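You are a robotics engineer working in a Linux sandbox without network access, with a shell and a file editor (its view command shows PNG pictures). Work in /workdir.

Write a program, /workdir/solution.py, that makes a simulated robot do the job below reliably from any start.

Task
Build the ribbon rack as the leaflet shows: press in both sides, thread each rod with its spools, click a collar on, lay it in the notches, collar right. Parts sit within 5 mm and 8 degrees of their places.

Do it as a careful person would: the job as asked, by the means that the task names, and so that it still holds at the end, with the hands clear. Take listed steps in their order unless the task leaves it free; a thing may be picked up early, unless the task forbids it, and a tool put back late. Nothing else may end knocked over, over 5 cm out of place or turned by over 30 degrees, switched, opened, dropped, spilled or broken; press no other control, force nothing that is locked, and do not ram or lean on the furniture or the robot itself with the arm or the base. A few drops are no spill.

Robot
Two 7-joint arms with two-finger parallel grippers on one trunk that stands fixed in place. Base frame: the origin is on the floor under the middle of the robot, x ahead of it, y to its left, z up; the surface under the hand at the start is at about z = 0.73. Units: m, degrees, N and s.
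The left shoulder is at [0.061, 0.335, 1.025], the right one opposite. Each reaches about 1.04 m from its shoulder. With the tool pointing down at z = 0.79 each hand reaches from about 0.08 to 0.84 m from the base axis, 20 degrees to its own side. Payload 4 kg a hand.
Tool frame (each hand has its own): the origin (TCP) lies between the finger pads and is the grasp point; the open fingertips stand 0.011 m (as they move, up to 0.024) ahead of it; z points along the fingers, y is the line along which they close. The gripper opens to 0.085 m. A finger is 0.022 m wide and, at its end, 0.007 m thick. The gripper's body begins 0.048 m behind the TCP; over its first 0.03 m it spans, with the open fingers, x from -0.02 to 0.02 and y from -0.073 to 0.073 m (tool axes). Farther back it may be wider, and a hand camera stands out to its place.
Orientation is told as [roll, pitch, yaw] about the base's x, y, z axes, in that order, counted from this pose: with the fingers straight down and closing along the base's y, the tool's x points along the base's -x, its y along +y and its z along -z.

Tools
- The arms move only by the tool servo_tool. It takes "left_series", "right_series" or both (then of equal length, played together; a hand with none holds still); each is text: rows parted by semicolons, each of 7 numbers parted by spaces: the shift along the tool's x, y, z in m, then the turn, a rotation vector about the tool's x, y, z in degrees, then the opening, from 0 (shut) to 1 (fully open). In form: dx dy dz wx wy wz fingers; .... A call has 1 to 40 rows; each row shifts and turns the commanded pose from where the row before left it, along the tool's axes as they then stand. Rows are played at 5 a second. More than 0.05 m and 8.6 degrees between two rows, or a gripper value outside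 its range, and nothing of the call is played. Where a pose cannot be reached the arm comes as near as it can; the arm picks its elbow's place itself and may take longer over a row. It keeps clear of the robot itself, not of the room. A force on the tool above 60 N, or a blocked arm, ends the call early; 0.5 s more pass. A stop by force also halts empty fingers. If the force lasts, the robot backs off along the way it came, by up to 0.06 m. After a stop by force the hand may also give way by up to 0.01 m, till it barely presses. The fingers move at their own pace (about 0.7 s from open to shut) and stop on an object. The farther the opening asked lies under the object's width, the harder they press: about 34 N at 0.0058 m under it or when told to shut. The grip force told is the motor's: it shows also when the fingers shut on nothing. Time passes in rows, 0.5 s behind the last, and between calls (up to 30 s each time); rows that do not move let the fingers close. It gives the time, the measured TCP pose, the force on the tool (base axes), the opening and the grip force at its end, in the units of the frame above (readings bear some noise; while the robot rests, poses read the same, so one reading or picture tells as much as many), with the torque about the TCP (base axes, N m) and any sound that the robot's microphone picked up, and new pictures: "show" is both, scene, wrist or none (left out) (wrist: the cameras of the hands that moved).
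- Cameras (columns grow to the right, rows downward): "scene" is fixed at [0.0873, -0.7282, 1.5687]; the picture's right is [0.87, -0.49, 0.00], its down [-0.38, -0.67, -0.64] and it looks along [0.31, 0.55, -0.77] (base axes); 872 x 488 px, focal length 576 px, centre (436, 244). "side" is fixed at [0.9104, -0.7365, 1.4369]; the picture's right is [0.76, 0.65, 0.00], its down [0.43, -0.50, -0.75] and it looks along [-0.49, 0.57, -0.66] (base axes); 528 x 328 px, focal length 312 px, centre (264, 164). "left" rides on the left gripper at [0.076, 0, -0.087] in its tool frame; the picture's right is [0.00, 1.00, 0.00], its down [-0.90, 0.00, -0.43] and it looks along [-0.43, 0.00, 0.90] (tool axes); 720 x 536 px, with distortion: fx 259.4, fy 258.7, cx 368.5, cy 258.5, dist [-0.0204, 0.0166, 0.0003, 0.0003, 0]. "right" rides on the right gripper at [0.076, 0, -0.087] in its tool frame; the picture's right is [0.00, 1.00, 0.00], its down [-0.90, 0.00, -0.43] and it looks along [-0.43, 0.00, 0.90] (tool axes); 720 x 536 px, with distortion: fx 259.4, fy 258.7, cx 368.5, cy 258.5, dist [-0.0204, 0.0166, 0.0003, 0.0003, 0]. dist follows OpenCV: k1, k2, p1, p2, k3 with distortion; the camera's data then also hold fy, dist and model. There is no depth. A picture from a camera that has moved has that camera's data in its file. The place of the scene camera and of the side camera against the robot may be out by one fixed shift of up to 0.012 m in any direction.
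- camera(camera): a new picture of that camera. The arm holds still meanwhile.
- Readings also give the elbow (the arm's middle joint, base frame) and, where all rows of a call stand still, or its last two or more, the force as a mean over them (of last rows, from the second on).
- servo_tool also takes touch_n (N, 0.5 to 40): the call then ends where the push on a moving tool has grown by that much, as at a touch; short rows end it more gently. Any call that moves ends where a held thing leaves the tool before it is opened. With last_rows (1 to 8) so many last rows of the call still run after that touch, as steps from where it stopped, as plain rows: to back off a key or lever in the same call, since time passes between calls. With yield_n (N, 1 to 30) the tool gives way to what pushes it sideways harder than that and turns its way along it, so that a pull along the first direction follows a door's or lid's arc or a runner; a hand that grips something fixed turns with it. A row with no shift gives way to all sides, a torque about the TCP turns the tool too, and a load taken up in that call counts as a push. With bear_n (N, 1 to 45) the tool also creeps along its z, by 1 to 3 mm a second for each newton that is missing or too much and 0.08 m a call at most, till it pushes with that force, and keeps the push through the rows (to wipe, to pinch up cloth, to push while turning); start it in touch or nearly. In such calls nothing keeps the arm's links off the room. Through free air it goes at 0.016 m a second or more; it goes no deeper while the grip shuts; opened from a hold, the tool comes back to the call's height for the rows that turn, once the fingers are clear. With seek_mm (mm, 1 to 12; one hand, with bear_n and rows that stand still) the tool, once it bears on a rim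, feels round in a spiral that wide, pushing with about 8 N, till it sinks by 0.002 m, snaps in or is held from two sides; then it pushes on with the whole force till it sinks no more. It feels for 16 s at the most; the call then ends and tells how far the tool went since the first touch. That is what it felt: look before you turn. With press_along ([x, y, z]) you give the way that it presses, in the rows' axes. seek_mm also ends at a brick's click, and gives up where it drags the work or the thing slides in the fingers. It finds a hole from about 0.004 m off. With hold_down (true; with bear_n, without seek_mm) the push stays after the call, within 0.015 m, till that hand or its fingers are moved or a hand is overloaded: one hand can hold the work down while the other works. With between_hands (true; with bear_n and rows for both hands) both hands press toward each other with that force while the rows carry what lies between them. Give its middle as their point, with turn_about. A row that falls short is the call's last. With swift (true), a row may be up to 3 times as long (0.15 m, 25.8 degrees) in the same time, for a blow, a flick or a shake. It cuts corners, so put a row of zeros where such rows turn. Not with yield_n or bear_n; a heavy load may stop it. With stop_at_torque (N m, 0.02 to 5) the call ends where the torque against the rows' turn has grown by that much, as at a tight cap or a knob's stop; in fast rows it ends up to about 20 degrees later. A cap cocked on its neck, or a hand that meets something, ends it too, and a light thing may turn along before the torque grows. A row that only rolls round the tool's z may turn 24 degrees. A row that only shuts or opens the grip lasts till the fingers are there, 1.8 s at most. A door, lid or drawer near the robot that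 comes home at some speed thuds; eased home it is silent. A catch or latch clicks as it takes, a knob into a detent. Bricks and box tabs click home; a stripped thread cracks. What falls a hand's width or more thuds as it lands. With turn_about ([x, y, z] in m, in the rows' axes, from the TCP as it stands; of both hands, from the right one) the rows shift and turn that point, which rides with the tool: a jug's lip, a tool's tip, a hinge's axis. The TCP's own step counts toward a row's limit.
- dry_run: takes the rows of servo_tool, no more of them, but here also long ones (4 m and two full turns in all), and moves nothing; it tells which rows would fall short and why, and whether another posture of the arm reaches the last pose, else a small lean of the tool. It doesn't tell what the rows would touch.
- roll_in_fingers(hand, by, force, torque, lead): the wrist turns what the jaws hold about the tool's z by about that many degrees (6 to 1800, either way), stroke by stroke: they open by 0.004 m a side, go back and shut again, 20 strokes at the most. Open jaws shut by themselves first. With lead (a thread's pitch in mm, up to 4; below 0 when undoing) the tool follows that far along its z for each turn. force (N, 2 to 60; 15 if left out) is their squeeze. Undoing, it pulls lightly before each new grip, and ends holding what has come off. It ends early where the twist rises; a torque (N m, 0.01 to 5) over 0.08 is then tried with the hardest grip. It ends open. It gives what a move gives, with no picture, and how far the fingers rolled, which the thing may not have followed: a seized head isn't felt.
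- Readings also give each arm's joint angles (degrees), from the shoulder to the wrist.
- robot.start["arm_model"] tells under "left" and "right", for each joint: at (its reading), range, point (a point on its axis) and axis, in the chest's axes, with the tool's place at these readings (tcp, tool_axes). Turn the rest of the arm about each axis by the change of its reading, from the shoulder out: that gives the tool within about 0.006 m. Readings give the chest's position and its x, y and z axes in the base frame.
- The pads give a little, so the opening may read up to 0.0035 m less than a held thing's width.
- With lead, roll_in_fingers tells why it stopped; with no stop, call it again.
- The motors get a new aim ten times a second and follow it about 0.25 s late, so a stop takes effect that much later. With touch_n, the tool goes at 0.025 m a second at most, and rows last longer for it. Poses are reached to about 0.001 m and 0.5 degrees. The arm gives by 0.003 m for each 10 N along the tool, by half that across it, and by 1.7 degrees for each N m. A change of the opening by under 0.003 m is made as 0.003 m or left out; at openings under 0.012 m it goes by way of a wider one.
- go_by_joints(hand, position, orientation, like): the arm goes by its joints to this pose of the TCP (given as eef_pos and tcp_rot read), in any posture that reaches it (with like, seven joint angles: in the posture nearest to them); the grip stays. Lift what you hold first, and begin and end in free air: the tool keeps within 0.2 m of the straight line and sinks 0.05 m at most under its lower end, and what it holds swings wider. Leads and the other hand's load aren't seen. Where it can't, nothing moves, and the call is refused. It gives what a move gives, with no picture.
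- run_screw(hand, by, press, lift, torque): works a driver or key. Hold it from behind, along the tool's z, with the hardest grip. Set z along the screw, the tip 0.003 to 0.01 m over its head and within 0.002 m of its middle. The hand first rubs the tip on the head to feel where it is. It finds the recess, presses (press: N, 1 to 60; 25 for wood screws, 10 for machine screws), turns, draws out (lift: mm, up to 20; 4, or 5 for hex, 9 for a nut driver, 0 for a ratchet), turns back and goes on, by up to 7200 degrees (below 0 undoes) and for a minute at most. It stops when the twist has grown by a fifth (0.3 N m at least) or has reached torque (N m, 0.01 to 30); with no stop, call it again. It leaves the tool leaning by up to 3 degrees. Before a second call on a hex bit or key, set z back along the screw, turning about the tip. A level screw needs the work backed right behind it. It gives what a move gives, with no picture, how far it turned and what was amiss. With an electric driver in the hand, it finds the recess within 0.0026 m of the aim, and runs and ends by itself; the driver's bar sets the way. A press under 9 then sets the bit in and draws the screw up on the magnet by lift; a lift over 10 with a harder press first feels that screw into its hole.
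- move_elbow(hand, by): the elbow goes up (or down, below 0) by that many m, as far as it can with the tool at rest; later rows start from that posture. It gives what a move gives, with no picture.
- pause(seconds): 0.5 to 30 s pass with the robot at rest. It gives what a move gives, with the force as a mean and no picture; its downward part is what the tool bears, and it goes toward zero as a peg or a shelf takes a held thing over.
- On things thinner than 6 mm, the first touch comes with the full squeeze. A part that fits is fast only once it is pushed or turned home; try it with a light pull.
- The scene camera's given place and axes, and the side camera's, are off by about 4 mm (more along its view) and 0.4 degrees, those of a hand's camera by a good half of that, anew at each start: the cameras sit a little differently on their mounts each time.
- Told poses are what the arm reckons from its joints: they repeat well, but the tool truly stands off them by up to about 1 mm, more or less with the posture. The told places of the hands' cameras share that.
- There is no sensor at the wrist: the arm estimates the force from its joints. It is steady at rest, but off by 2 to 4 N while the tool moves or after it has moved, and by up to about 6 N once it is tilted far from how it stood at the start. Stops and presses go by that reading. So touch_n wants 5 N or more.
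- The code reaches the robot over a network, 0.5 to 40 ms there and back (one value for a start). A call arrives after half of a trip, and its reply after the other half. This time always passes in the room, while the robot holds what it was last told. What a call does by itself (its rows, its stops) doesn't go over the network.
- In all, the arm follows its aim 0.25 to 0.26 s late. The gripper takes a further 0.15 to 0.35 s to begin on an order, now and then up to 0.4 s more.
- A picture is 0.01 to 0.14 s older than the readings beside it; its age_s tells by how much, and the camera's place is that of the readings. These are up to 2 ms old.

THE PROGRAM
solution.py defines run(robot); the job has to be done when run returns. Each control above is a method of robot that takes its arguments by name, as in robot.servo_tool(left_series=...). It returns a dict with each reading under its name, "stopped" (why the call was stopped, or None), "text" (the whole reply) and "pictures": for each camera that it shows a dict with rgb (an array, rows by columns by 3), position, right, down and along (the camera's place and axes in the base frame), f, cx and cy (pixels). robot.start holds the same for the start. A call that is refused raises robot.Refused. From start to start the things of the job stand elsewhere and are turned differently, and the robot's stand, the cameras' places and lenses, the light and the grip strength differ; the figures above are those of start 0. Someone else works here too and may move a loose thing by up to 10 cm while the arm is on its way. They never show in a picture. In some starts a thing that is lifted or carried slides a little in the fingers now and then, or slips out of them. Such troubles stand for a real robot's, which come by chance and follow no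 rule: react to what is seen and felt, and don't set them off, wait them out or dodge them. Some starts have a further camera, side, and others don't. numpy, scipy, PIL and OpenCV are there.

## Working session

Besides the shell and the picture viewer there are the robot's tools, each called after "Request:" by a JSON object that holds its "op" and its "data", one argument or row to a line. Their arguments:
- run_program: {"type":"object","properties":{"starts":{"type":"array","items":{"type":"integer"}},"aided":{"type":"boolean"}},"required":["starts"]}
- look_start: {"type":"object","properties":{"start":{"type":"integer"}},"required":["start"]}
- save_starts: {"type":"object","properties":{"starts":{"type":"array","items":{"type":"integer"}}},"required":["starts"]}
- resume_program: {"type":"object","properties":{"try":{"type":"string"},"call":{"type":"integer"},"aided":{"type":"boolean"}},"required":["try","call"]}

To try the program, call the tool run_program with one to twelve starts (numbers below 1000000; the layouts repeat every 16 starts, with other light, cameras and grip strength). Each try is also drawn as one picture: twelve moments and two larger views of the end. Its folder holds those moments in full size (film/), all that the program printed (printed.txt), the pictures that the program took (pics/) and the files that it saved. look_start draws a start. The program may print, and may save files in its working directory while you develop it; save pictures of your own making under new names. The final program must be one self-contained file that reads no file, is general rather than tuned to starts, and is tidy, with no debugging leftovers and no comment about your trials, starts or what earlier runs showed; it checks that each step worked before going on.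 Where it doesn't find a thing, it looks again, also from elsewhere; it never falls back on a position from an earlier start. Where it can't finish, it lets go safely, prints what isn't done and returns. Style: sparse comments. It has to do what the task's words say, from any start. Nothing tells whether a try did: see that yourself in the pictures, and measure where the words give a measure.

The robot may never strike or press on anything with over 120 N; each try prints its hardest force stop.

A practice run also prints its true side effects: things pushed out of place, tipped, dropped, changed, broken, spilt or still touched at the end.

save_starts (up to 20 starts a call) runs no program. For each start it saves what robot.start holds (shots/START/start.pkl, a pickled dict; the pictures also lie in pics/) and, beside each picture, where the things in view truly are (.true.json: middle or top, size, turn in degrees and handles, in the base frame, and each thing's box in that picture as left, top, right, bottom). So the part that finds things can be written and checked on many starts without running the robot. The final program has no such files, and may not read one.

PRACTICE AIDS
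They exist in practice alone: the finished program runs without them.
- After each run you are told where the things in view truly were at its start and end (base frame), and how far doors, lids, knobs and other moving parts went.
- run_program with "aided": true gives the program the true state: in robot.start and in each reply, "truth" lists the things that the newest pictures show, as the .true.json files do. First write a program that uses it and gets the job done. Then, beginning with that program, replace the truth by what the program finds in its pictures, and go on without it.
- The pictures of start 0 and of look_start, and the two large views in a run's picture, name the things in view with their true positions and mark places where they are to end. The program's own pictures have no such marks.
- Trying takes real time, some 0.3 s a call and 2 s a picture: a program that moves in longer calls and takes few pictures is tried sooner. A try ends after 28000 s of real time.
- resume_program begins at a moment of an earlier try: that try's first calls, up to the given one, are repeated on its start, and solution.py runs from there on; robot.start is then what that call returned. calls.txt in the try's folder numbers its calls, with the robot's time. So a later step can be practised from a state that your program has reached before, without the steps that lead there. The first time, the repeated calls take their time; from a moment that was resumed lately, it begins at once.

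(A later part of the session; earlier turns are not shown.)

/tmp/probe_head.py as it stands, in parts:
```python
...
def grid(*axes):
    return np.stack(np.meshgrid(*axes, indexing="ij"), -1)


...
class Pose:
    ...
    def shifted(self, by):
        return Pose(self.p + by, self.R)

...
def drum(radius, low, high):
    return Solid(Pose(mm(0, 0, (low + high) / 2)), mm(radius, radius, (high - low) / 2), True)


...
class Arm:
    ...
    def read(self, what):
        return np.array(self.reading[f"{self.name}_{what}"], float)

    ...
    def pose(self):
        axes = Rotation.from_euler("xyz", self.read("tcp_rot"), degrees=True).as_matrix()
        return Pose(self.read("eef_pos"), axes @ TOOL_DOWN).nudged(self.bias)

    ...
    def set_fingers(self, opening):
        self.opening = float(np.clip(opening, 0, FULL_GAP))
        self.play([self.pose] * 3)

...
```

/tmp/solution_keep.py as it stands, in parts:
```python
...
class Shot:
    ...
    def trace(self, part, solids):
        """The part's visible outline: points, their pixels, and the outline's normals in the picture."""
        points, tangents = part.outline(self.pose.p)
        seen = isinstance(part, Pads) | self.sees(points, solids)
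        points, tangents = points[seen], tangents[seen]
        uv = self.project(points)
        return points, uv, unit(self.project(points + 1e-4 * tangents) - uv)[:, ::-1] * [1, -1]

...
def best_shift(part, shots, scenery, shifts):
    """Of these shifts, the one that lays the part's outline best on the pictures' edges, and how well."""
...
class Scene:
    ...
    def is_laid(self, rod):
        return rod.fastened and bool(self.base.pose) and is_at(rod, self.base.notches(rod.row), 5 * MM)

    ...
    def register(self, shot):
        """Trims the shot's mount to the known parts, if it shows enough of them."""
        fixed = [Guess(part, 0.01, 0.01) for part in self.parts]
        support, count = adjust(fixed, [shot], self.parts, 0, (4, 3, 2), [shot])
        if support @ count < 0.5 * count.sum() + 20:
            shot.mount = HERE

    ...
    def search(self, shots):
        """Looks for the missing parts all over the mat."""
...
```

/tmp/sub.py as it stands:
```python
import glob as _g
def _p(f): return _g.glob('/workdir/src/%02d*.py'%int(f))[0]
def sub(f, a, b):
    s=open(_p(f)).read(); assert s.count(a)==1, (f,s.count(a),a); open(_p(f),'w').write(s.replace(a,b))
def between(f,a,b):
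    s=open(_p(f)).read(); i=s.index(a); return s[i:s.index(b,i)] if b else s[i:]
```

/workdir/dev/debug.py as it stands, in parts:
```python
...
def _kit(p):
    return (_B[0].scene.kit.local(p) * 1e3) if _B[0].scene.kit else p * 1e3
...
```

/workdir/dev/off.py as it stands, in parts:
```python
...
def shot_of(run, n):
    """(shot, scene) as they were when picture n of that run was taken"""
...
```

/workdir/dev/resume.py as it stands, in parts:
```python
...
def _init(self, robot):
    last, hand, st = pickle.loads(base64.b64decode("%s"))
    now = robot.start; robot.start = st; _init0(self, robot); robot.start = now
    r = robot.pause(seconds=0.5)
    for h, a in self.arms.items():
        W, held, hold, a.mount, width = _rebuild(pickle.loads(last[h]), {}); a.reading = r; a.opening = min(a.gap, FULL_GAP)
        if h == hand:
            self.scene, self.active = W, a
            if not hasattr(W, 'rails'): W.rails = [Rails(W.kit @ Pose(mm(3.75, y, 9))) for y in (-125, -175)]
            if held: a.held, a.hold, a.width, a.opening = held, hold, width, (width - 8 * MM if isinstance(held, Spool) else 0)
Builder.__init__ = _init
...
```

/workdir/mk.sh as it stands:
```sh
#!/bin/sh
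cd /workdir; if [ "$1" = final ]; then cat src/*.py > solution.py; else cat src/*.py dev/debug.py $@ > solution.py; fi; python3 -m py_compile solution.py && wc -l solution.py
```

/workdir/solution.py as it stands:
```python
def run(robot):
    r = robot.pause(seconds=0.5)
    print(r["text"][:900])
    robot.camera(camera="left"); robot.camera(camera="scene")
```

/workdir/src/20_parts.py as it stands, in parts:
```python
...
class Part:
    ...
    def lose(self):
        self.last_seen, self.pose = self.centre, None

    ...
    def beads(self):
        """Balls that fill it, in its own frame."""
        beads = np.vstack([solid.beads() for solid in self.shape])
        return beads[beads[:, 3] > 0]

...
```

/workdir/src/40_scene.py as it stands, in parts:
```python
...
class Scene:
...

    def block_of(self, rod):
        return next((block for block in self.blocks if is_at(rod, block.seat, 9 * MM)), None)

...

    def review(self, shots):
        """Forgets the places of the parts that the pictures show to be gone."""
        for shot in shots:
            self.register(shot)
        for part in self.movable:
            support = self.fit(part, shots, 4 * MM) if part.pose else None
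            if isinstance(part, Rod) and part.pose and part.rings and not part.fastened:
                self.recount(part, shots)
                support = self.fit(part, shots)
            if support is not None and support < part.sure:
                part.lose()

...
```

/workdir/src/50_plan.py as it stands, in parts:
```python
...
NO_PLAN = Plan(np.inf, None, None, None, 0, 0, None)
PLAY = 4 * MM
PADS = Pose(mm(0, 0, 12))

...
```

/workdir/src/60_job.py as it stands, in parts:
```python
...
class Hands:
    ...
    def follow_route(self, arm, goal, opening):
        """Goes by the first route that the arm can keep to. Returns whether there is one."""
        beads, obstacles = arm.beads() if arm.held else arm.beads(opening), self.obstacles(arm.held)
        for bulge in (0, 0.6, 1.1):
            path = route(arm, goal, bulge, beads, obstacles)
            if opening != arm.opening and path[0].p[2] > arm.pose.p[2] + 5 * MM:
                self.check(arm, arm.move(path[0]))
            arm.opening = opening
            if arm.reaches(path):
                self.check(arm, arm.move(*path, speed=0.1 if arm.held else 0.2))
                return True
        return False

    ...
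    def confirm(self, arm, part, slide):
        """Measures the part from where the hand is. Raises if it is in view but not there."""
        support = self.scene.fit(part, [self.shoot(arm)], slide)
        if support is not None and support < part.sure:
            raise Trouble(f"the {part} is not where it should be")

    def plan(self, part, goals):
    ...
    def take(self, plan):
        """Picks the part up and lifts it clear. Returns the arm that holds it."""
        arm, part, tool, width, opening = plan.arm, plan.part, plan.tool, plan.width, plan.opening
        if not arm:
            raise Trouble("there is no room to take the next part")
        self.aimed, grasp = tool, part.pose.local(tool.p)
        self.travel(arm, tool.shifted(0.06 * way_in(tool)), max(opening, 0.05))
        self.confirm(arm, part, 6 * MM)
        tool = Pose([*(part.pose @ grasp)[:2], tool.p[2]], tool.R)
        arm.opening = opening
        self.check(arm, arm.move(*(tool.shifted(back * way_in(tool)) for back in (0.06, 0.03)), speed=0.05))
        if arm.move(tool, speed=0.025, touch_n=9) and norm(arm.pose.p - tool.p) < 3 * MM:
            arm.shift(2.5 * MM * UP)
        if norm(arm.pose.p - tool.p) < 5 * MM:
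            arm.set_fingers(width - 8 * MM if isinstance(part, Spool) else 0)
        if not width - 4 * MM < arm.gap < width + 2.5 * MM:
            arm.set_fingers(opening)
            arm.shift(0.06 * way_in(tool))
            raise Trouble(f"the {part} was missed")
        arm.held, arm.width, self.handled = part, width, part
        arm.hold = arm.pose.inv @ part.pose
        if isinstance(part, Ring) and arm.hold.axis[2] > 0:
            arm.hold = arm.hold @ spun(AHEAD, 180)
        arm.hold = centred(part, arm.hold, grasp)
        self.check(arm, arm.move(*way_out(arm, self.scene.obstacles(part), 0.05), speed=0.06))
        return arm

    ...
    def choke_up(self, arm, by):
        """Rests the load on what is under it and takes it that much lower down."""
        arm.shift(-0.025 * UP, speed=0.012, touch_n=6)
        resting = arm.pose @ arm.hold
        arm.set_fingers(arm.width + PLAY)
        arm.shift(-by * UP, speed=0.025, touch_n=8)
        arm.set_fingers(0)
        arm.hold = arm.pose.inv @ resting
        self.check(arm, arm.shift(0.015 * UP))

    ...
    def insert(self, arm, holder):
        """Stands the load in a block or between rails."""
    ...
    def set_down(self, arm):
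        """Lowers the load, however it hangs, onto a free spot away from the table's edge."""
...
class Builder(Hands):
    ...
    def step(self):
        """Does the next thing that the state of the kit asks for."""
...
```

```bash
cd /workdir && cat src/30_vision.py; cat dev/off.py; cat /tmp/s.py
```

```text
# ---------------------------------------------------------------- pictures

def sample(image, uv):
    flat = uv.reshape(-1, 2).astype(np.float32)
    padded = np.resize(flat, (len(flat) // 256 + 1, 256, 2))
    values = cv2.remap(image, padded, None, cv2.INTER_LINEAR, borderMode=cv2.BORDER_REPLICATE)
    return values.reshape(-1, *image.shape[2:])[:len(flat)].reshape(uv.shape[:-1] + image.shape[2:])


def vivid(colours):
    return colours + 2.5 * (colours - colours.mean(-1, keepdims=True))


def grain(image):
    """For each pixel the doubled direction of the edge there: of length 1 on a clear edge, 0 on a plain face."""
    gx, gy = (cv2.Sobel(image, cv2.CV_32F, 1 - i, i, scale=1 / 8) for i in (0, 1))
    xx, yy, xy = (np.sum(a * b, -1) for a, b in ((gx, gx), (gy, gy), (gx, gy)))
    return np.stack([xx - yy, 2 * xy], -1) / (xx + yy + 40)[..., None]


def doubled(normals):
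    return np.stack([normals[..., 0] ** 2 - normals[..., 1] ** 2, 2 * normals[..., 0] * normals[..., 1]], -1)


class Shot:
    """A picture from a hand's camera. Its own mount takes up the error of the arm's reckoning in that posture."""
    MOUNT_SPREAD = 0.7, 0.2

    def __init__(self, picture, arm):
        self.arm, self.gap, self.mat_colour = arm, round(arm.gap / MM), None
        self.told, self.mount = camera_pose(picture), HERE
        self.tool = self.told @ arm.lens.inv
        self.focal = vec(picture["f"], picture.get("fy", picture["f"]))
        self.middle = vec(picture["cx"], picture["cy"])
        self.dist = np.array(picture.get("dist", np.zeros(5)), float)
        rgb = picture["rgb"].astype(np.float32)
        self.size = vec(rgb.shape[1], rgb.shape[0])
        self.image = cv2.GaussianBlur(rgb, (0, 0), 0.7) * np.float32(150 / max(np.median(rgb[:len(rgb) // 2]), 40))

    @property
    def pose(self):
        return self.told @ self.arm.mount @ self.mount

    def grain(self):
        return grain(vivid(self.image))

    def hand(self):
        return [solid.at(self.tool) for solid in hand_solids(self.gap)[:15]]

    def unhidden(self):
        """1 for the pixels that look past the hand."""
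        width, height = self.size.astype(int)
        uv = np.mgrid[3:height:6, 3:width:6][::-1].transpose(1, 2, 0)
        rays = np.c_[((uv - self.middle) / self.focal).reshape(-1, 2), np.ones(uv.size // 2)]
        hidden = np.any([solid.hides(self.pose.p, self.pose @ rays, 3 * MM) for solid in self.hand], axis=0)
        mask = cv2.resize(np.float32(~hidden).reshape(uv.shape[:2]), (width, height))
        mask[[0, 1, -2, -1]] = mask[:, [0, 1, -2, -1]] = 0
        return mask

    def sight(self, parts, masked=()):
        """For each pixel how far ahead the view is free of these parts; 0 on the hand and on the masked solids."""
        sight = np.full_like(self.unhidden, 9)
        beads = np.vstack([np.c_[part.pose @ part.beads[:, :3], part.beads[:, 3]] for part in parts])
        depths, uv = self.pose.local(beads[:, :3])[:, 2], np.int32(np.round(self.project(beads[:, :3])))
        for i in np.argsort(-depths)[:np.sum(depths > 0.04)]:
            cv2.circle(sight, uv[i], int(1 + beads[i, 3] * self.focal[0] / depths[i]), depths[i] + 0.01, -1)
        for beads in map(Solid.beads, masked):
            cv2.fillConvexPoly(sight, cv2.convexHull(np.int32(np.round(self.project(beads[beads[:, 3] == 0, :3])))), 0)
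        return sight * (self.unhidden > 0.5)

    def read(self, image, points):
        """The layers of the image at these points, and which of the points its last layer has in sight."""
        values = sample(image, self.project(points))
        return values[..., :-1], values[..., -1] > np.abs((points - self.pose.p) @ self.pose.axis)

    def project(self, points):
        q = self.pose.local(points)
        x, y = (np.clip(q[..., i] / np.maximum(q[..., 2], 1e-4), -3, 3) for i in (0, 1))
        k1, k2, p1, p2, k3 = self.dist
        r = x * x + y * y
        gain = 1 + r * (k1 + r * (k2 + r * k3))
        bent = [x * gain + 2 * p1 * x * y + p2 * (r + 2 * x * x), y * gain + p1 * (r + 2 * y * y) + 2 * p2 * x * y]
        return np.stack(bent, -1) * self.focal + self.middle

    def colours(self, points):
        """The colours at far points, and which of them the hand does not hide."""
        uv = self.project(points)
        return sample(self.image, uv), sample(self.unhidden, uv) > 0.9

    def sees(self, points, solids):
        uv = self.project(points)
        seen = np.all((uv > 4) & (uv < self.size - 5), axis=1)
        if seen.any():
            eye, middle = self.pose.p, points[seen].mean(0)
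            spread, way = norm(points[seen] - middle).max(), unit(middle - eye)
            for solid in self.hand + solids:
                if norm(np.cross(solid.pose.p - eye, way)) < spread + norm(solid.half) + 3 * MM:
                    seen &= ~solid.hides(eye, points, (1.5 if solid in self.hand else -0.3) * MM)
        return seen

    def trace(self, part, solids):
        """The part's visible outline: points, their pixels, and the outline's normals in the picture."""
        points, tangents = part.outline(self.pose.p)
        seen = isinstance(part, Pads) | self.sees(points, solids)
        points, tangents = points[seen], tangents[seen]
        uv = self.project(points)
        return points, uv, unit(self.project(points + 1e-4 * tangents) - uv)[:, ::-1] * [1, -1]

    def agreement(self, uv, normals):
        return np.sum(sample(self.grain, uv) * doubled(normals), -1)

    def best_slide(self, uv, normals, limit):
        span = np.arange(-round(limit), round(limit) + 1)
        slides = np.array(list(itertools.product(span, span)), float)
        every = 1 + len(uv) // 120
        uv, normals = uv[::every] + slides[:, None], normals[::every]
        contrast = np.sqrt(norm(vivid(sample(self.image, uv + normals) - sample(self.image, uv - normals))))
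        score = (self.agreement(uv, normals) * np.minimum(contrast, 8)).mean(1)
        return slides[np.argmax(score * (1 - 0.15 * (norm(slides) / max(limit, 1)) ** 2))]

    def nearest_edges(self, uv, normals, reach):
        """Along each normal: the offset of the best edge within reach, and a weight for it."""
        offsets = np.arange(-reach - 1, reach + 1.01, 0.5)
        across = uv[:, None] + offsets[:, None] * normals[:, None]
        profile = sum(sample(self.image, across + k * normals[:, None, ::-1] * [1, -1]) for k in (-1, 0, 1)) / 3
        slope, offsets = norm(vivid(profile[:, 2:] - profile[:, :-2])), offsets[1:-1]
        peaks = (slope[:, 1:-1] >= slope[:, :-2]) & (slope[:, 1:-1] > slope[:, 2:])
        aligned = np.maximum(self.agreement(across[:, 2:-2], normals[:, None]), 0)
        score = peaks * aligned * np.sqrt(slope[:, 1:-1]) * np.exp(-(offsets[1:-1] / reach) ** 2)
        rows, best = np.arange(len(uv)), score.argmax(1)
        a, b, c = (slope[rows, best + k] for k in range(3))
        fine = np.clip(0.25 * (a - c) / np.minimum(a - 2 * b + c, -1e-6), -0.25, 0.25)
        return offsets[best + 1] + fine, (score.max(1) > 0) * aligned[rows, best] ** 2


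class Guess:
    """What is known of a part's pose beforehand: its spread in mm and degrees, along these axes."""

    def __init__(self, part, shift, spin, axes=np.eye(3), pivot=None, shots=None):
        self.part, self.pose, self.shots = part, part.pose, shots
        self.pivot = part.pose.local(part.centre if pivot is None else pivot)
        spreads = (np.ones(3) * shift * MM, np.radians(np.ones(3) * spin))
        self.weights = np.zeros((6, 6))
        for i, spread in zip((0, 3), spreads):
            self.weights[i:i + 3, i:i + 3] = axes @ np.diag(spread ** -2.0) @ axes.T

    def strayed(self):
        now, then = self.part.pose, self.pose
        return np.r_[now @ self.pivot - then @ self.pivot, turn_of(now.R @ then.R.T)]

    def nudge(self, twist):
        pivot, spin = self.part.pose @ self.pivot, turn(twist[3:])
        self.part.pose = Pose(pivot + twist[:3] + spin @ (self.part.pose.p - pivot), spin @ self.part.pose.R)


def adjust(guesses, shots, scenery, slide=0.0, reaches=(3, 2, 1.5), calibrate=()):
    """Moves the parts, and the mounts of the arms and shots to calibrate, till the outlines lie on the pictures' edges.
    Returns for each part the share of its visible outline that does, and how many points of it are visible."""
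    size = 6 * (len(guesses) + len(calibrate))
    for round_, reach in enumerate(reaches):
        matches, tally = [], np.zeros((len(guesses), 2))
        for i, guess in enumerate(guesses):
            others = [solid for part in scenery if part is not guess.part for solid in part.solids]
            for shot in guess.shots or shots:
                points, uv, normals = shot.trace(guess.part, others)
                if len(points) < 8:
                    continue
                if slide and round_ == 0:
                    pixels = slide * shot.focal[0] / norm(points[0] - shot.pose.p)
                    uv = uv + shot.best_slide(uv, normals, min(30, pixels))
                offsets, weights = shot.nearest_edges(uv, normals, reach)
                tally[i] += np.sum(np.sqrt(weights) * (np.abs(offsets) < 1.2)), len(points)
                found = uv + offsets[:, None] * normals
                matches.append((i, shot, guess.part.pose.local(points), found, normals, weights))
        for step in range(4):
            H, b = np.zeros((size, size)), np.zeros(size)
            for i, shot, local, found, normals, weights in matches:
                points = guesses[i].part.pose @ local
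                uv = shot.project(points + 1e-5 * np.eye(4, 3)[:, None])
                miss = np.sum((found - uv[3]) * normals, 1)
                pull = np.sum((uv[:3] - uv[3]) * normals, 2).T / 1e-5
                J = np.zeros((len(points), size))
                J[:, 6 * i:6 * i + 6] = np.c_[pull, np.cross(points - guesses[i].part.pose @ guesses[i].pivot, pull)]
                for j, camera in enumerate(calibrate, len(guesses)):
                    if camera in (shot, shot.arm):
                        eye = shot.pose
                        J[:, 6 * j:6 * j + 6] = -np.c_[pull @ eye.R, np.cross(points - eye.p, pull) @ eye.R]
                scale = reach / 3 if step or round_ else 30
                weights = weights / (1 + (miss / scale) ** 2)
                H, b = H + J.T @ (J * weights[:, None]), b + J.T @ (weights * miss)
            for i, guess in enumerate(guesses):
                H[6 * i:6 * i + 6, 6 * i:6 * i + 6] += guess.weights
                b[6 * i:6 * i + 6] -= guess.weights @ guess.strayed()
            for j, camera in enumerate(calibrate, len(guesses)):
                firmness = np.repeat(camera.MOUNT_SPREAD * vec(MM, np.pi / 180), 3) ** -2
                H[6 * j:6 * j + 6, 6 * j:6 * j + 6] += np.diag(firmness)
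                b[6 * j:6 * j + 6] -= firmness * HERE.twist_to(camera.mount)
            twists = np.linalg.solve(H, b).reshape(-1, 6)
            for guess, twist in zip(guesses, twists):
                guess.nudge(twist)
            for camera, twist in zip(calibrate, twists[len(guesses):]):
                camera.mount = camera.mount @ HERE.nudged(twist)
    return tally[:, 0] / np.maximum(tally[:, 1], 1), tally[:, 1]


def calibrate_on_pads(arm, shots):
    """Finds where the camera sits on the hand from its view of the open fingers."""
    fits = []
    for shot in shots:
        pads = Pads(shot.tool)
        support = adjust([Guess(pads, 5, 0.001)], [shot], [], 7 * MM, (6, 4, 3, 2))[0][0]
        fits.append((support, (shot.tool.p - pads.pose.p) @ shot.pose.R))
    best = max(support for support, _ in fits)
    arm.mount = arm.mount @ Pose(np.median([shift for support, shift in fits if support > 0.85 * best], axis=0))


def best_shift(part, shots, scenery, shifts):
    """Of these shifts, the one that lays the part's outline best on the pictures' edges, and how well."""
    solids = [solid for other in scenery if other is not part for solid in other.solids]
    total, count = np.zeros(len(shifts)), 20
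    for shot in shots:
        points, _, normals = shot.trace(part, solids)
        if len(points):
            total += shot.agreement(shot.project(points + shifts[:, None]), normals).sum(1)
            count += len(points)
    return total.max() / count, shifts[total.argmax()]


class Chart:
    """The edges that several pictures show on level planes over a stretch of the table."""
    CELL = 1.5 * MM

    def __init__(self, shots, low, high):
        self.shots, self.levels = shots, {}
        self.points = grid(*(np.arange(a, b, self.CELL) for a, b in zip(low[:2], high)), [0])[:, :, 0]

    def level(self, height):
        if height not in self.levels:
            total, count = 0, 0.5
            for shot in self.shots:
                colours, seen = shot.colours(self.points + height * MM * UP)
                total, count = total + grain(colours) * seen[..., None], count + seen[..., None]
            self.levels[height] = np.float32(total / count)
        return self.levels[height]

    def match(self, points, tangents):
        cells, heights = np.round(points[:, :2] / self.CELL).astype(int), np.round(points[:, 2] / MM / 2) * 2
        middle, total = np.abs(cells).max(), 0
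        for height in set(heights):
            here, kernel = heights == height, np.zeros((2 * middle + 1, 2 * middle + 1, 2), np.float32)
            np.add.at(kernel, tuple((cells[here] + middle).T), -doubled(tangents[here, 1::-1]) / len(cells))
            for i in (0, 1):
                total += cv2.filter2D(self.level(height)[..., i], -1, kernel[..., i], borderType=cv2.BORDER_CONSTANT)
        return total

    def candidates(self, part, floor, attitude, count):
        """The best places, as (score, pose), for the part resting on the floor in one of its attitudes."""
        rest, yaws = part.rests[attitude]
        part = copy.copy(part)
        part.pose = rest.shifted(floor * UP)
        points, tangents = part.outline(10 * UP)
        top = np.abs(tangents[:, 2]) < 0.4
        for solid in part.solids:
            top &= ~solid.hides(10 * UP, points + MM * UP, 0.3 * MM)
        spins = [about(UP, yaw) for yaw in yaws]
        scores = np.array([self.match(points[top] @ spin.T, tangents[top] @ spin.T) for spin in spins])
        best, found = scores.max(0), []
        for _ in range(count):
            cell = np.unravel_index(best.argmax(), best.shape)
            found.append((best[cell], Pose(self.points[cell], spins[scores[:, cell[0], cell[1]].argmax()]) @ part.pose))
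            best[norm(self.points - self.points[cell]) < 22 * MM] = -1
        return found


class Silhouette:
    """Rates poses of a part by the colours that its probes fall on in several pictures."""

    def __init__(self, part, shots, likeness, sights):
        points, colours, weights = zip(*part.probes)
        names = sorted(set(colours))
        self.part, self.shots, self.sights, self.random = part, shots, sights, np.random.default_rng(0)
        self.points, self.weights = mm(*points) - part.CENTRE, np.array(weights)
        self.layers = [names.index(colour) for colour in colours]
        self.maps = [np.dstack([cv2.GaussianBlur(likeness(shot, name), (0, 0), 1.5) for name in names] + [sight])
                     for shot, sight in zip(shots, sights)]

    def rate(self, centres, axes):
        total, count = 0, 10
        for shot, image in zip(self.shots, self.maps):
            along, toward = axes[..., 2], unit(shot.pose.p - centres)
            if isinstance(self.part, Ring):
                along = along * np.sign(np.sum(along * toward, -1, keepdims=True))
            if not isinstance(self.part, Side):
                sideways = unit(np.cross(along, toward))
                axes = np.stack([np.cross(sideways, along), sideways, along], -1)
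            values, seen = shot.read(image, centres[:, None] + self.points @ axes.transpose(0, 2, 1))
            likeness = values[:, np.arange(len(self.points)), self.layers]
            if isinstance(self.part, Side):
                seen = seen * np.sum(axes[..., 1] * toward, -1, keepdims=True) ** 2
            total = total + ((likeness - (self.weights < 0)) * seen) @ self.weights
            count = count + seen @ np.abs(self.weights)
        return total / count

    def scatter(self, cloud, solids):
        """The best of many random poses about the cloud's points and outside the solids, no two of them alike."""
        if not len(cloud):
            return []
        centres = self.random.choice(cloud, 15000) + self.random.normal(size=(15000, 3)) * 8 * MM
        axes = Rotation.from_quat(self.random.normal(size=(15000, 4))).as_matrix()
        scores, poses = in_batches(self.rate, 1000, centres, axes), []
        scores -= np.any([solid.distance(centres) < 3 * MM for solid in solids], axis=0)
        for _ in range(16):
            best = scores.argmax()
            poses.append(Pose(centres[best], axes[best]) @ Pose(-self.part.CENTRE))
            near = norm(centres - centres[best]) < 0.03
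            scores -= near * (0.03 + (angle(axes[..., 2], axes[best, :, 2]) < 30))
        return poses

    def climb(self, pose):
        """The best score and pose that random steps from this pose lead to."""
        centre, R = pose @ self.part.CENTRE, pose.R
        for spread in mm(12, 9, 6, 4, 3, 2, 1.5, 1):
            steps = spread * self.random.normal(size=(3, 150, 3)) * self.random.random((3, 150, 1))
            steps[:, 0] = 0
            centres = centre + steps[0] + 3 * steps[1, :, :1] * R[:, 2] * isinstance(self.part, Rod)
            axes = Rotation.from_rotvec(steps[2] / min(np.abs(self.points).max(), 0.08)).as_matrix() @ R
            scores = self.rate(centres, axes)
            centre, R = centres[scores.argmax()], axes[scores.argmax()]
        return scores.max(), Pose(centre, R) @ Pose(-self.part.CENTRE)

    def fits(self, poses, least=0.6):
        """The good poses to be found from these, the best first."""
        return [pose for score, pose in sorted(map(self.climb, poses), key=lambda fit: -fit[0]) if score > least]


def stretches(cloud, count):
    """The middles and directions of straight stretches, as long as a rod, that the cloud fills best."""
    random, found = np.random.default_rng(0), []
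    while len(found) < count and len(cloud) > 15:
        some = cloud[random.permutation(len(cloud))[:1500]]
        first, second = np.nonzero(np.abs(norm(some[:150, None] - some) - 0.07) < 0.04)
        pairs = random.permutation(len(first))[:600]
        if not len(pairs):
            break
        middles, axes = (some[first[pairs]] + some[second[pairs]]) / 2, unit(some[first[pairs]] - some[second[pairs]])
        along = np.einsum("ijk,ik->ij", some - middles[:, None], axes)
        aside = np.sqrt(np.abs(norm(some - middles[:, None]) ** 2 - along ** 2)) + (np.abs(along) > 0.08)
        near, beside = aside < 4 * MM, np.abs(aside - 16 * MM) < 4 * MM
        filled = lambda a, keep: len(set(np.round(a[keep] / (6 * MM))))
        best = np.argmax([filled(a, keep) - 0.7 * filled(a, shun) for a, keep, shun in zip(along, near, beside)])
        middle, axis = middles[best] + axes[best] * np.median(along[best, near[best]]), axes[best]
        found.append((middle, axis))
        cloud = cloud[(norm(np.cross(cloud - middle, axis)) > 9 * MM) | (norm(cloud - middle) > 0.08)]
    return found
import sys,glob,time,pickle; sys.path.insert(0,'/workdir')
from lib0 import tile,save
for _f in sorted(glob.glob('/workdir/src/*.py')): exec(compile(open(_f).read(),_f,'exec'))
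np.set_printoptions(precision=2,suppress=True,linewidth=170)
SURV=sorted(glob.glob('/workdir/runs/00[89]_start*/survey.pkl'),key=lambda f:int(f.split('start')[1].split('/')[0])%16)
def survey(i):
    D=pickle.load(open(SURV[i],'rb'))
    class R: start=dict(D['start'],pictures={})
    from lib0 import load
    n=int(SURV[i].split('start')[1].split('/')[0]); R.start['pictures']=load(n)['pictures']
    A={h:Arm(R,h) for h in('left','right')}; S=[]
    for s in D['shots']:
        A[s['hand']].reading=s['read']; S.append(Shot(s['pic'],A[s['hand']]))
    b=np.array([t for t in D['truth'] if 'side' in t['name']][0]['centre'])+[-.004,.125,0]; b[2]=.757
    return A,S,D['truth'],b
def draw(shot,parts,scenery=None,k=2,crop=None):
    im=cv2.resize(np.clip(shot.image,0,255).astype(np.uint8),None,fx=k,fy=k,interpolation=cv2.INTER_CUBIC)
    for p in parts:
        P,uv,n=shot.trace(p,[s for q in (scenery or parts) if q is not p for s in q.solids])
        for u in uv: cv2.circle(im,tuple(np.round((u+.5)*k-.5).astype(int)),0 if k<2 else 1,(0,255,255),-1)
    if crop is not None:
        c,r=crop; u=((shot.project(np.array(c))+.5)*k).astype(int); im=cv2.copyMakeBorder(im,2000,2000,2000,2000,0); u=np.clip(u,-1000,2500)+2000
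        im=im[u[1]-r:u[1]+r,u[0]-r:u[0]+r]
    return im
def _rebuild(x, memo):
    if isinstance(x, list): return [_rebuild(v, memo) for v in x]
    if isinstance(x, dict) and "__class__" in x:
        if id(x) not in memo:
            memo[id(x)] = o = object.__new__(globals()[x["__class__"]])
            o.__dict__.update({k: _rebuild(v, memo) for k, v in x.items() if k != "__class__"})
        return memo[id(x)]
    if isinstance(x, dict): return {k: _rebuild(v, memo) for k, v in x.items()}
    return x
_ARMS = {}
def shot_of(run, n):
    """(shot, scene) as they were when picture n of that run was taken"""
    run = sorted(glob.glob('/workdir/runs/%s' % run))[-1]
    if run not in _ARMS:
        st = pickle.load(open(run + '/start.pkl', 'rb'))
        class R: start = st
        _ARMS[run] = {h: Arm(R, h) for h in ('left', 'right')}
    s = pickle.load(open(run + '/s%03d.pkl' % n, 'rb')); a = _ARMS[run][s['hand']]; a.reading = s['read']
    W, a.held, a.hold, a.mount, a.width = _rebuild(pickle.loads(s['state']), {})
    W.__dict__.setdefault("rails", [Rails(W.kit @ Pose(mm(3.75, y, 9))) for y in (-125, -175)] if W.kit else [])
    shot = Shot(s['pic'], a); a.bias = np.zeros(6); a.bias = a.pose.twist_to(shot.tool)
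    return shot, W
def show(run, ns, name='v/x.png', k=2, r=None, cols=2, raw=False, gain=1.0):
    ims = []
    for n in ns:
        s, W = shot_of(run, n); s.image = s.image * gain
        if s.arm.held: s.arm.held.pose = s.tool @ s.arm.hold
        crop = (s.tool.advanced(0.02).p, r) if r else None
        if raw: ims.append(draw(s, [], k=k, crop=crop))
        ims.append(draw(s, W.parts, k=k, crop=crop))
    save('/workdir/' + name, tile(ims, cols))
exec(open('/workdir/dev/bench.py').read())
import json
for name in sys.argv[1:]:
    if name.isdigit(): A, S, T, b = survey(int(name)); n=int(name)
    else: A, S = fresh(name); n=int(name.split('start')[1])%16
    arms=list(A.values()); t0=time.time()
    W = Scene(); calibrate_on_pads(A['right'], S[:1]); W.anchor(S[:1])
    for a in arms: calibrate_on_pads(a, [s for s in S if s.arm is a])
    W.calibrate(S, arms, 15*MM); W.lay_out()
    if name.isdigit(): W.rings += [Spool(c) for c in list(HUES) * 2]
    else: W.read_leaflet(S[1])
    W.search(S); W.calibrate(S,arms)
    T=[t for f in glob.glob('/workdir/shots/%d/pics/*.true.json'%n) for t in (lambda T:T if isinstance(T,list) else T['things'])(json.load(open(f)))]
    C=np.array([t['centre'] for t in T])
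    err=lambda p:(p.centre-C[norm(C-p.centre).argmin()])*1e3
    sup=lambda p:100*adjust([Guess(p,1e-3,1e-3)],S,W.parts,reaches=(1.5,))[0][0]
    E=np.array([err(p) for p in W.rings if isinstance(p,Spool) and p.pose])
    print(name,'%.0fs'%(time.time()-t0),'MISSING' if W.missing else '',*W.missing,'| spools',E.mean(0).round(1),'max %.1f'%norm(E).max(),'min sup %d'%min(sup(p) for p in W.rings if p.pose),'| rods',*['%.1f/%d'%(norm(err(p)),sup(p)) for p in W.rods if p.pose],'| sides',*['%d'%sup(p) for p in W.sides if p.pose],*['%s tilt %d sup %d'%(p,angle(p.pose.axis,UP),sup(p)) for p in W.rings if p.pose and angle(p.pose.axis,UP)>3],flush=True)
    pickle.dump((W,[a.mount for a in arms]),open('/tmp/H_%s.pkl'%name,'wb'))
```

```bash
cd /workdir && python3 - <<'EOF'
import sys; sys.path.insert(0,'/tmp')
from sub import sub
sub(30, '''def best_shift(part, shots, scenery, shifts):
    """Of these shifts, the one that lays the part's outline best on the pictures' edges, and how well."""
    solids = [solid for other in scenery if other is not part for solid in other.solids]
    total, count = np.zeros(len(shifts)), 20
    for shot in shots:
        points, _, normals = shot.trace(part, solids)
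''', '''def best_shift(parts, shots, scenery, shifts):
    """Of these shifts, the one that lays the parts' outlines best on the pictures' edges, and how well."""
    total, count = np.zeros(len(shifts)), 20
    for part, shot in itertools.product(parts, shots):
        points, _, normals = shot.trace(part, [solid for other in scenery if other is not part for solid in other.solids])
''')
sub(30, '''        points, _, normals = shot.trace(part, [solid for other in scenery if other is not part for solid in other.solids])
''', '''        solids = [solid for other in scenery if other is not part for solid in other.solids]
        points, _, normals = shot.trace(part, solids)
''')
sub(40, "best_shift(self.leaflet, [shot], [], slides)", "best_shift([self.leaflet], [shot], [], slides)")
sub(40, "best_shift(part, shots, self.parts, slides)", "best_shift([part], shots, self.parts, slides)")
EOF
cat > /tmp/mat.py <<'EOF'
exec(open('/workdir/dev/off.py').read())
import re
def tours(run):
    L=open('/workdir/runs/%s/log.txt'%run).read().splitlines(); out=[]
    for i,l in enumerate(L):
        if 'LOOK_AGAIN' in l:
            ns=[int(m.split()[2]) for m in L[i+1:i+40] if m.split()[1:2]==['shot']][:8]
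            if len(ns)==8: out.append(ns)
    return out
for run in sys.argv[1:]:
    for ns in tours(run)[:3]:
        S=[shot_of(run,n) for n in ns]; W=S[0][1]; S=[s for s,_ in S]; t0=time.time()
        z=best_shift(W.parts,S,W.parts,np.zeros((1,3)))[0]
        sh=grid(*[np.arange(-48,49,2)]*2,[0]).reshape(-1,3)*MM
        b=best_shift(W.parts,S,W.parts,sh)
        print(run,ns[0],'zero %.2f'%z,'best %.2f'%b[0],b[1]*1e3,'%.1fs'%(time.time()-t0),flush=True)
EOF
python3 /tmp/mat.py 056_start145 049_start150 040_start128 036_start102 036_start103 036_start83 031_start96 031_start101 029_start80
```

```text
056_start145 11 zero 0.71 best 0.71 [0. 0. 0.] 2.1s
056_start145 23 zero 0.13 best 0.68 [-4. 22.  0.] 2.2s
056_start145 36 zero 0.61 best 0.61 [0. 0. 0.] 2.3s
049_start150 16 zero 0.80 best 0.80 [0. 0. 0.] 3.4s
049_start150 32 zero 0.78 best 0.78 [0. 0. 0.] 3.3s
049_start150 45 zero 0.82 best 0.82 [0. 0. 0.] 3.1s
040_start128 10 zero 0.80 best 0.80 [0. 0. 0.] 3.0s
040_start128 25 zero 0.79 best 0.79 [0. 0. 0.] 2.7s
036_start102 17 zero 0.72 best 0.72 [0. 0. 0.] 3.2s
036_start102 33 zero 0.70 best 0.70 [0. 0. 0.] 3.2s
036_start102 41 zero 0.71 best 0.71 [0. 0. 0.] 3.4s
036_start103 50 zero 0.77 best 0.77 [0. 0. 0.] 2.8s
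036_start83 14 zero 0.85 best 0.85 [0. 0. 0.] 3.0s
031_start96 10 zero 0.68 best 0.69 [0. 2. 0.] 3.4s
031_start96 70 zero 0.55 best 0.57 [ 0. -2.  0.] 2.5s
031_start96 82 zero 0.54 best 0.54 [0. 0. 0.] 2.5s
031_start101 32 zero 0.73 best 0.73 [0. 0. 0.] 3.3s
031_start101 59 zero 0.69 best 0.71 [-2.  0.  0.] 2.5s
031_start101 83 zero 0.69 best 0.69 [0. 0. 0.] 2.3s
029_start80 53 zero 0.61 best 0.62 [0. 2. 0.] 2.5s
029_start80 66 zero 0.61 best 0.62 [-2.  0.  0.] 2.0s
029_start80 78 zero 0.52 best 0.52 [0. 0. 0.] 2.6s
```

```bash
cd /workdir && python3 - <<'EOF'
import sys; sys.path.insert(0,'/tmp')
from sub import sub
sub(40, '''    def review(self, shots):
        """Forgets the places of the parts that the pictures show to be gone."""
        for shot in shots:
            self.register(shot)
        for part in self.movable:
''', '''    def follow_mat(self, shots):
        """If nothing is where it was, the mat may have slid with everything on it."""
        if best_shift(self.parts, shots, self.parts, np.zeros((1, 3)))[0] < 0.3:
            span = np.arange(-60, 61, 2) * MM
            score, slide = best_shift(self.parts, shots, self.parts, grid(span, span, [0]).reshape(-1, 3))
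            if score > 0.4:
                self.kit = self.kit.shifted(slide)
                for part in self.parts + [self.leaflet]:
                    part.pose = part.pose.shifted(slide)

    def review(self, shots):
        """Forgets the places of the parts that the pictures show to be gone."""
        self.follow_mat(shots)
        for shot in shots:
            self.register(shot)
        laid = [rod for rod in self.rods if self.is_laid(rod)]
        for part in self.movable:
''')
sub(40, '''            if support is not None and support < part.sure:
                part.lose()
''', '''            if support is not None and support < part.sure or part in laid and not self.base.pose:
                part.lose()
''')
sub(40, '''    def block_of(self, rod):
''', '''    def uncharted(self):
        """The room in which lost parts may be standing."""
        places = [part.last_seen for part in self.missing if part.last_seen is not None]
        return [drum(70, 0, 155).at(Pose([*place[:2], self.kit.p[2]])) for place in places]

    def block_of(self, rod):
''')
sub(60, '''        beads, obstacles = arm.beads() if arm.held else arm.beads(opening), self.obstacles(arm.held)
''', '''        beads = arm.beads() if arm.held else arm.beads(opening)
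        obstacles = self.obstacles(arm.held) + self.scene.uncharted()
''')
sub(60, "arm.set_fingers(width - 8 * MM if isinstance(part, Spool) else 0)", "arm.set_fingers(width - SQUEEZE)")
sub(60, '''        arm.set_fingers(0)
        arm.hold = arm.pose.inv @ resting''', '''        arm.set_fingers(arm.width - SQUEEZE)
        arm.hold = arm.pose.inv @ resting''')
sub(50, "PLAY = 4 * MM\n", "PLAY, SQUEEZE = 4 * MM, 9 * MM\n")
EOF
grep -n "set_fingers\|arm.opening" src/*.py
```

```text
src/10_arm.py:162:    def set_fingers(self, opening):
src/60_job.py:46:        self.go(arm, Pose(arm.shoulder + [0.4, aside, -0.02], leaning(180, 5)), arm.opening)
src/60_job.py:53:        self.go(arm, goal, opening or arm.opening)
src/60_job.py:68:            if opening != arm.opening and path[0].p[2] > arm.pose.p[2] + 5 * MM:
src/60_job.py:70:            arm.opening = opening
src/60_job.py:142:        arm.opening = opening
src/60_job.py:147:            arm.set_fingers(width - SQUEEZE)
src/60_job.py:149:            arm.set_fingers(opening)
src/60_job.py:303:        arm.set_fingers(arm.width + PLAY)
src/60_job.py:305:        arm.set_fingers(arm.width - SQUEEZE)
src/60_job.py:311:        arm.set_fingers(slack_gap(part, arm.width))
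```

```bash
cd /workdir && python3 - <<'EOF'
import sys; sys.path.insert(0,'/tmp')
from sub import sub
sub(60, "arm.set_fingers(width - SQUEEZE)", "arm.set_fingers(tight_gap(width))")
sub(60, "arm.set_fingers(arm.width - SQUEEZE)", "arm.set_fingers(tight_gap(arm.width))")
sub(50, "PLAY, SQUEEZE = 4 * MM, 9 * MM\n", "PLAY = 4 * MM\n")
sub(50, '''def slack_gap(part, width):
''', '''def tight_gap(width):
    """The opening that gives the full squeeze; the fingers do not snap shut on a wide load that slips."""
    return width - 8 * MM if width > 20 * MM else 0


def slack_gap(part, width):
''')
EOF
sed -i 's/(width - 8 \* MM if isinstance(held, Spool) else 0)/tight_gap(width)/' dev/resume.py
cat > /tmp/mat2.py <<'EOF'
exec(open('/workdir/dev/off.py').read())
S=[shot_of('056_start145',n) for n in range(23,31)]; W=S[0][1]; S=[s for s,_ in S]; t0=time.time()
print([str(p) for p in W.missing], len(W.uncharted()))
W.review(S); print('lost',[str(p) for p in W.missing], W.kit.p, time.time()-t0)
W.search(S); print('lost',[str(p) for p in W.missing], [(bool(W.block_of(r)), W.is_laid(r), len(r.rings)) for r in W.rods], W.base.pose.p*1e3)
EOF
python3 /tmp/mat2.py; awk 'length>120' src/*.py; ./mk.sh
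```

```text
['rod'] 1
lost ['rod'] [ 0.47 -0.03  0.74] 5.342389345169067
lost [] [(False, np.True_, 5), (True, False, 5), (True, False, 0)] [471.53 -25.53 755.75]
2383 solution.py
```

```bash
cd /workdir && cat > dev/try_down.py <<'EOF'

def run(robot):
    b = Builder(robot)
    b.set_down(b.holder); LOG("down", _kit(b.active.pose.p))
    for _ in range(8):
        try: b.step()
        except Trouble as t: print(t); b.doubtful = True
        if len(b.scene.base.filled) == 2: break
    print(b.scene.base.filled)
EOF
grep -n "shot" runs/049_start150/log.txt | sed -n '14,18p' | cut -c1-80; for n in 13 14 15; do python3 dev/resume.py 049_start150 $n dev/try_down.py | tail -1; done
```

```text
28: 117.8   shot 13 left bias [-0.9 -1.3 -0.2] j [ -35.   64.   24.   44.  -10. 
32: 131.7   shot 14 left bias [-1.3 -1.2  0. ] j [  1.  69.   3.  37.  -6.  59. 
38: 140.9   shot 15 left bias [-1.2 -1.1 -0.2] j [  2.  66.   3.  37.  -6.  62. 
41: 144.2   shot 16 left bias [-1.1 -1.1 -0.2] j [-76.  28.  50. 117.  14.  17. 
42: 147.6   shot 17 left bias [-0.8 -1.1 -0.3] j [ -17.   50.   37.   48.  -30. 
call 54
call 61
call 67
```

```bash
cd /workdir && grep -n "shot" runs/049_start150/log.txt | grep " 24[0-9]\.\| 23[0-9]\." | cut -c1-80; n=$(grep "245.3   shot" runs/049_start150/log.txt | awk '{print $3}'); python3 dev/resume.py 049_start150 $n dev/try_down.py
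```

```text
73: 234.0   shot 27 right bias [ 0.2  0.3 -0.4] j [  7.  52. -17.  60. -18.  63.
75: 245.3   shot 28 right bias [ 0.2 -0.1 -0.6] j [ 24.  62. -14.  42. -18.  70.
2415 solution.py
call 130
```

Request:
{"op": "resume_program", "data": {
  "try": "049_start150",
  "call": 130
}}

```text
start 150: the program ran to its end; ended at 418 s after 113 calls; force stops 0; side effects: none; picture: runs/058_start150/film.png
truly, at the start (base frame, m): spool rod middle [0.652, 0.13, 0.751], turned -92.0 degrees; red ribbon spool middle [0.664, -0.3, 0.75], turned -90.0 degrees; gold ribbon spool middle [0.664, 0.305, 0.75], turned -90.0 degrees; green ribbon spool middle [0.718, -0.48, 0.75], turned -159.0 degrees; white ribbon spool middle [0.759, 0.22, 0.75], turned -90.0 degrees; spool rod middle [0.669, 0.085, 0.815], turned -90.0 degrees; blue ribbon spool middle [0.579, 0.231, 0.75], turned -66.0 degrees; white ribbon spool middle [0.542, -0.441, 0.75], turned -162.0 degrees; pink ribbon spool middle [0.569, 0.305, 0.75], turned -90.0 degrees; red ribbon spool middle [0.863, 0.249, 0.75], turned -106.0 degrees; spool rod middle [0.777, -0.003, 0.763], turned 0.0 degrees; green ribbon spool middle [0.664, 0.22, 0.75], turned -90.0 degrees; pink ribbon spool middle [0.569, -0.3, 0.75], turned -90.0 degrees; gold ribbon spool middle [0.826, -0.434, 0.75], turned -65.0 degrees; blue ribbon spool middle [0.735, -0.392, 0.75], turned -86.0 degrees; stepped rack side middle [0.679, -0.175, 0.787], turned -90.0 degrees
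truly, at the end (base frame, m): spool rod middle [0.569, 0.086, 0.815], turned -132.0 degrees; red ribbon spool middle [0.664, -0.3, 0.75], turned -90.0 degrees; gold ribbon spool middle [0.664, 0.305, 0.75], turned -90.0 degrees; green ribbon spool middle [0.718, -0.48, 0.75], turned -159.0 degrees; white ribbon spool middle [0.759, 0.22, 0.75], turned -90.0 degrees; spool rod middle [0.669, 0.085, 0.815], turned -90.0 degrees; blue ribbon spool middle [0.579, 0.231, 0.75], turned -66.0 degrees; white ribbon spool middle [0.542, -0.441, 0.75], turned -162.0 degrees; pink ribbon spool middle [0.569, 0.305, 0.75], turned -90.0 degrees; red ribbon spool middle [0.863, 0.249, 0.75], turned -106.0 degrees; spool rod middle [0.769, 0.086, 0.815], turned 17.0 degrees; green ribbon spool middle [0.664, 0.22, 0.75], turned -90.0 degrees; pink ribbon spool middle [0.569, -0.3, 0.75], turned -90.0 degrees; gold ribbon spool middle [0.826, -0.434, 0.75], turned -65.0 degrees; blue ribbon spool middle [0.735, -0.392, 0.75], turned -86.0 degrees; stepped rack side middle [0.677, 0.011, 0.795], turned -90.0 degrees
['left', 'right']
```

```bash
cd /workdir && ./mk.sh final && rm -rf /tmp/src_059 && cp -r src /tmp/src_059 && cp solution.py /tmp/solution_final_059.py && (python3 -m pyflakes solution.py 2>/dev/null; true) && grep -n "open(\|pickle\|print(" solution.py; df -h /workdir | tail -1
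```

```text
2256 solution.py
2256:        print(f"Given up ({reason}). Still to do: {', '.join(builder.left_to_do())}.")
/dev/vda        252G   18G   64G  22% /
```

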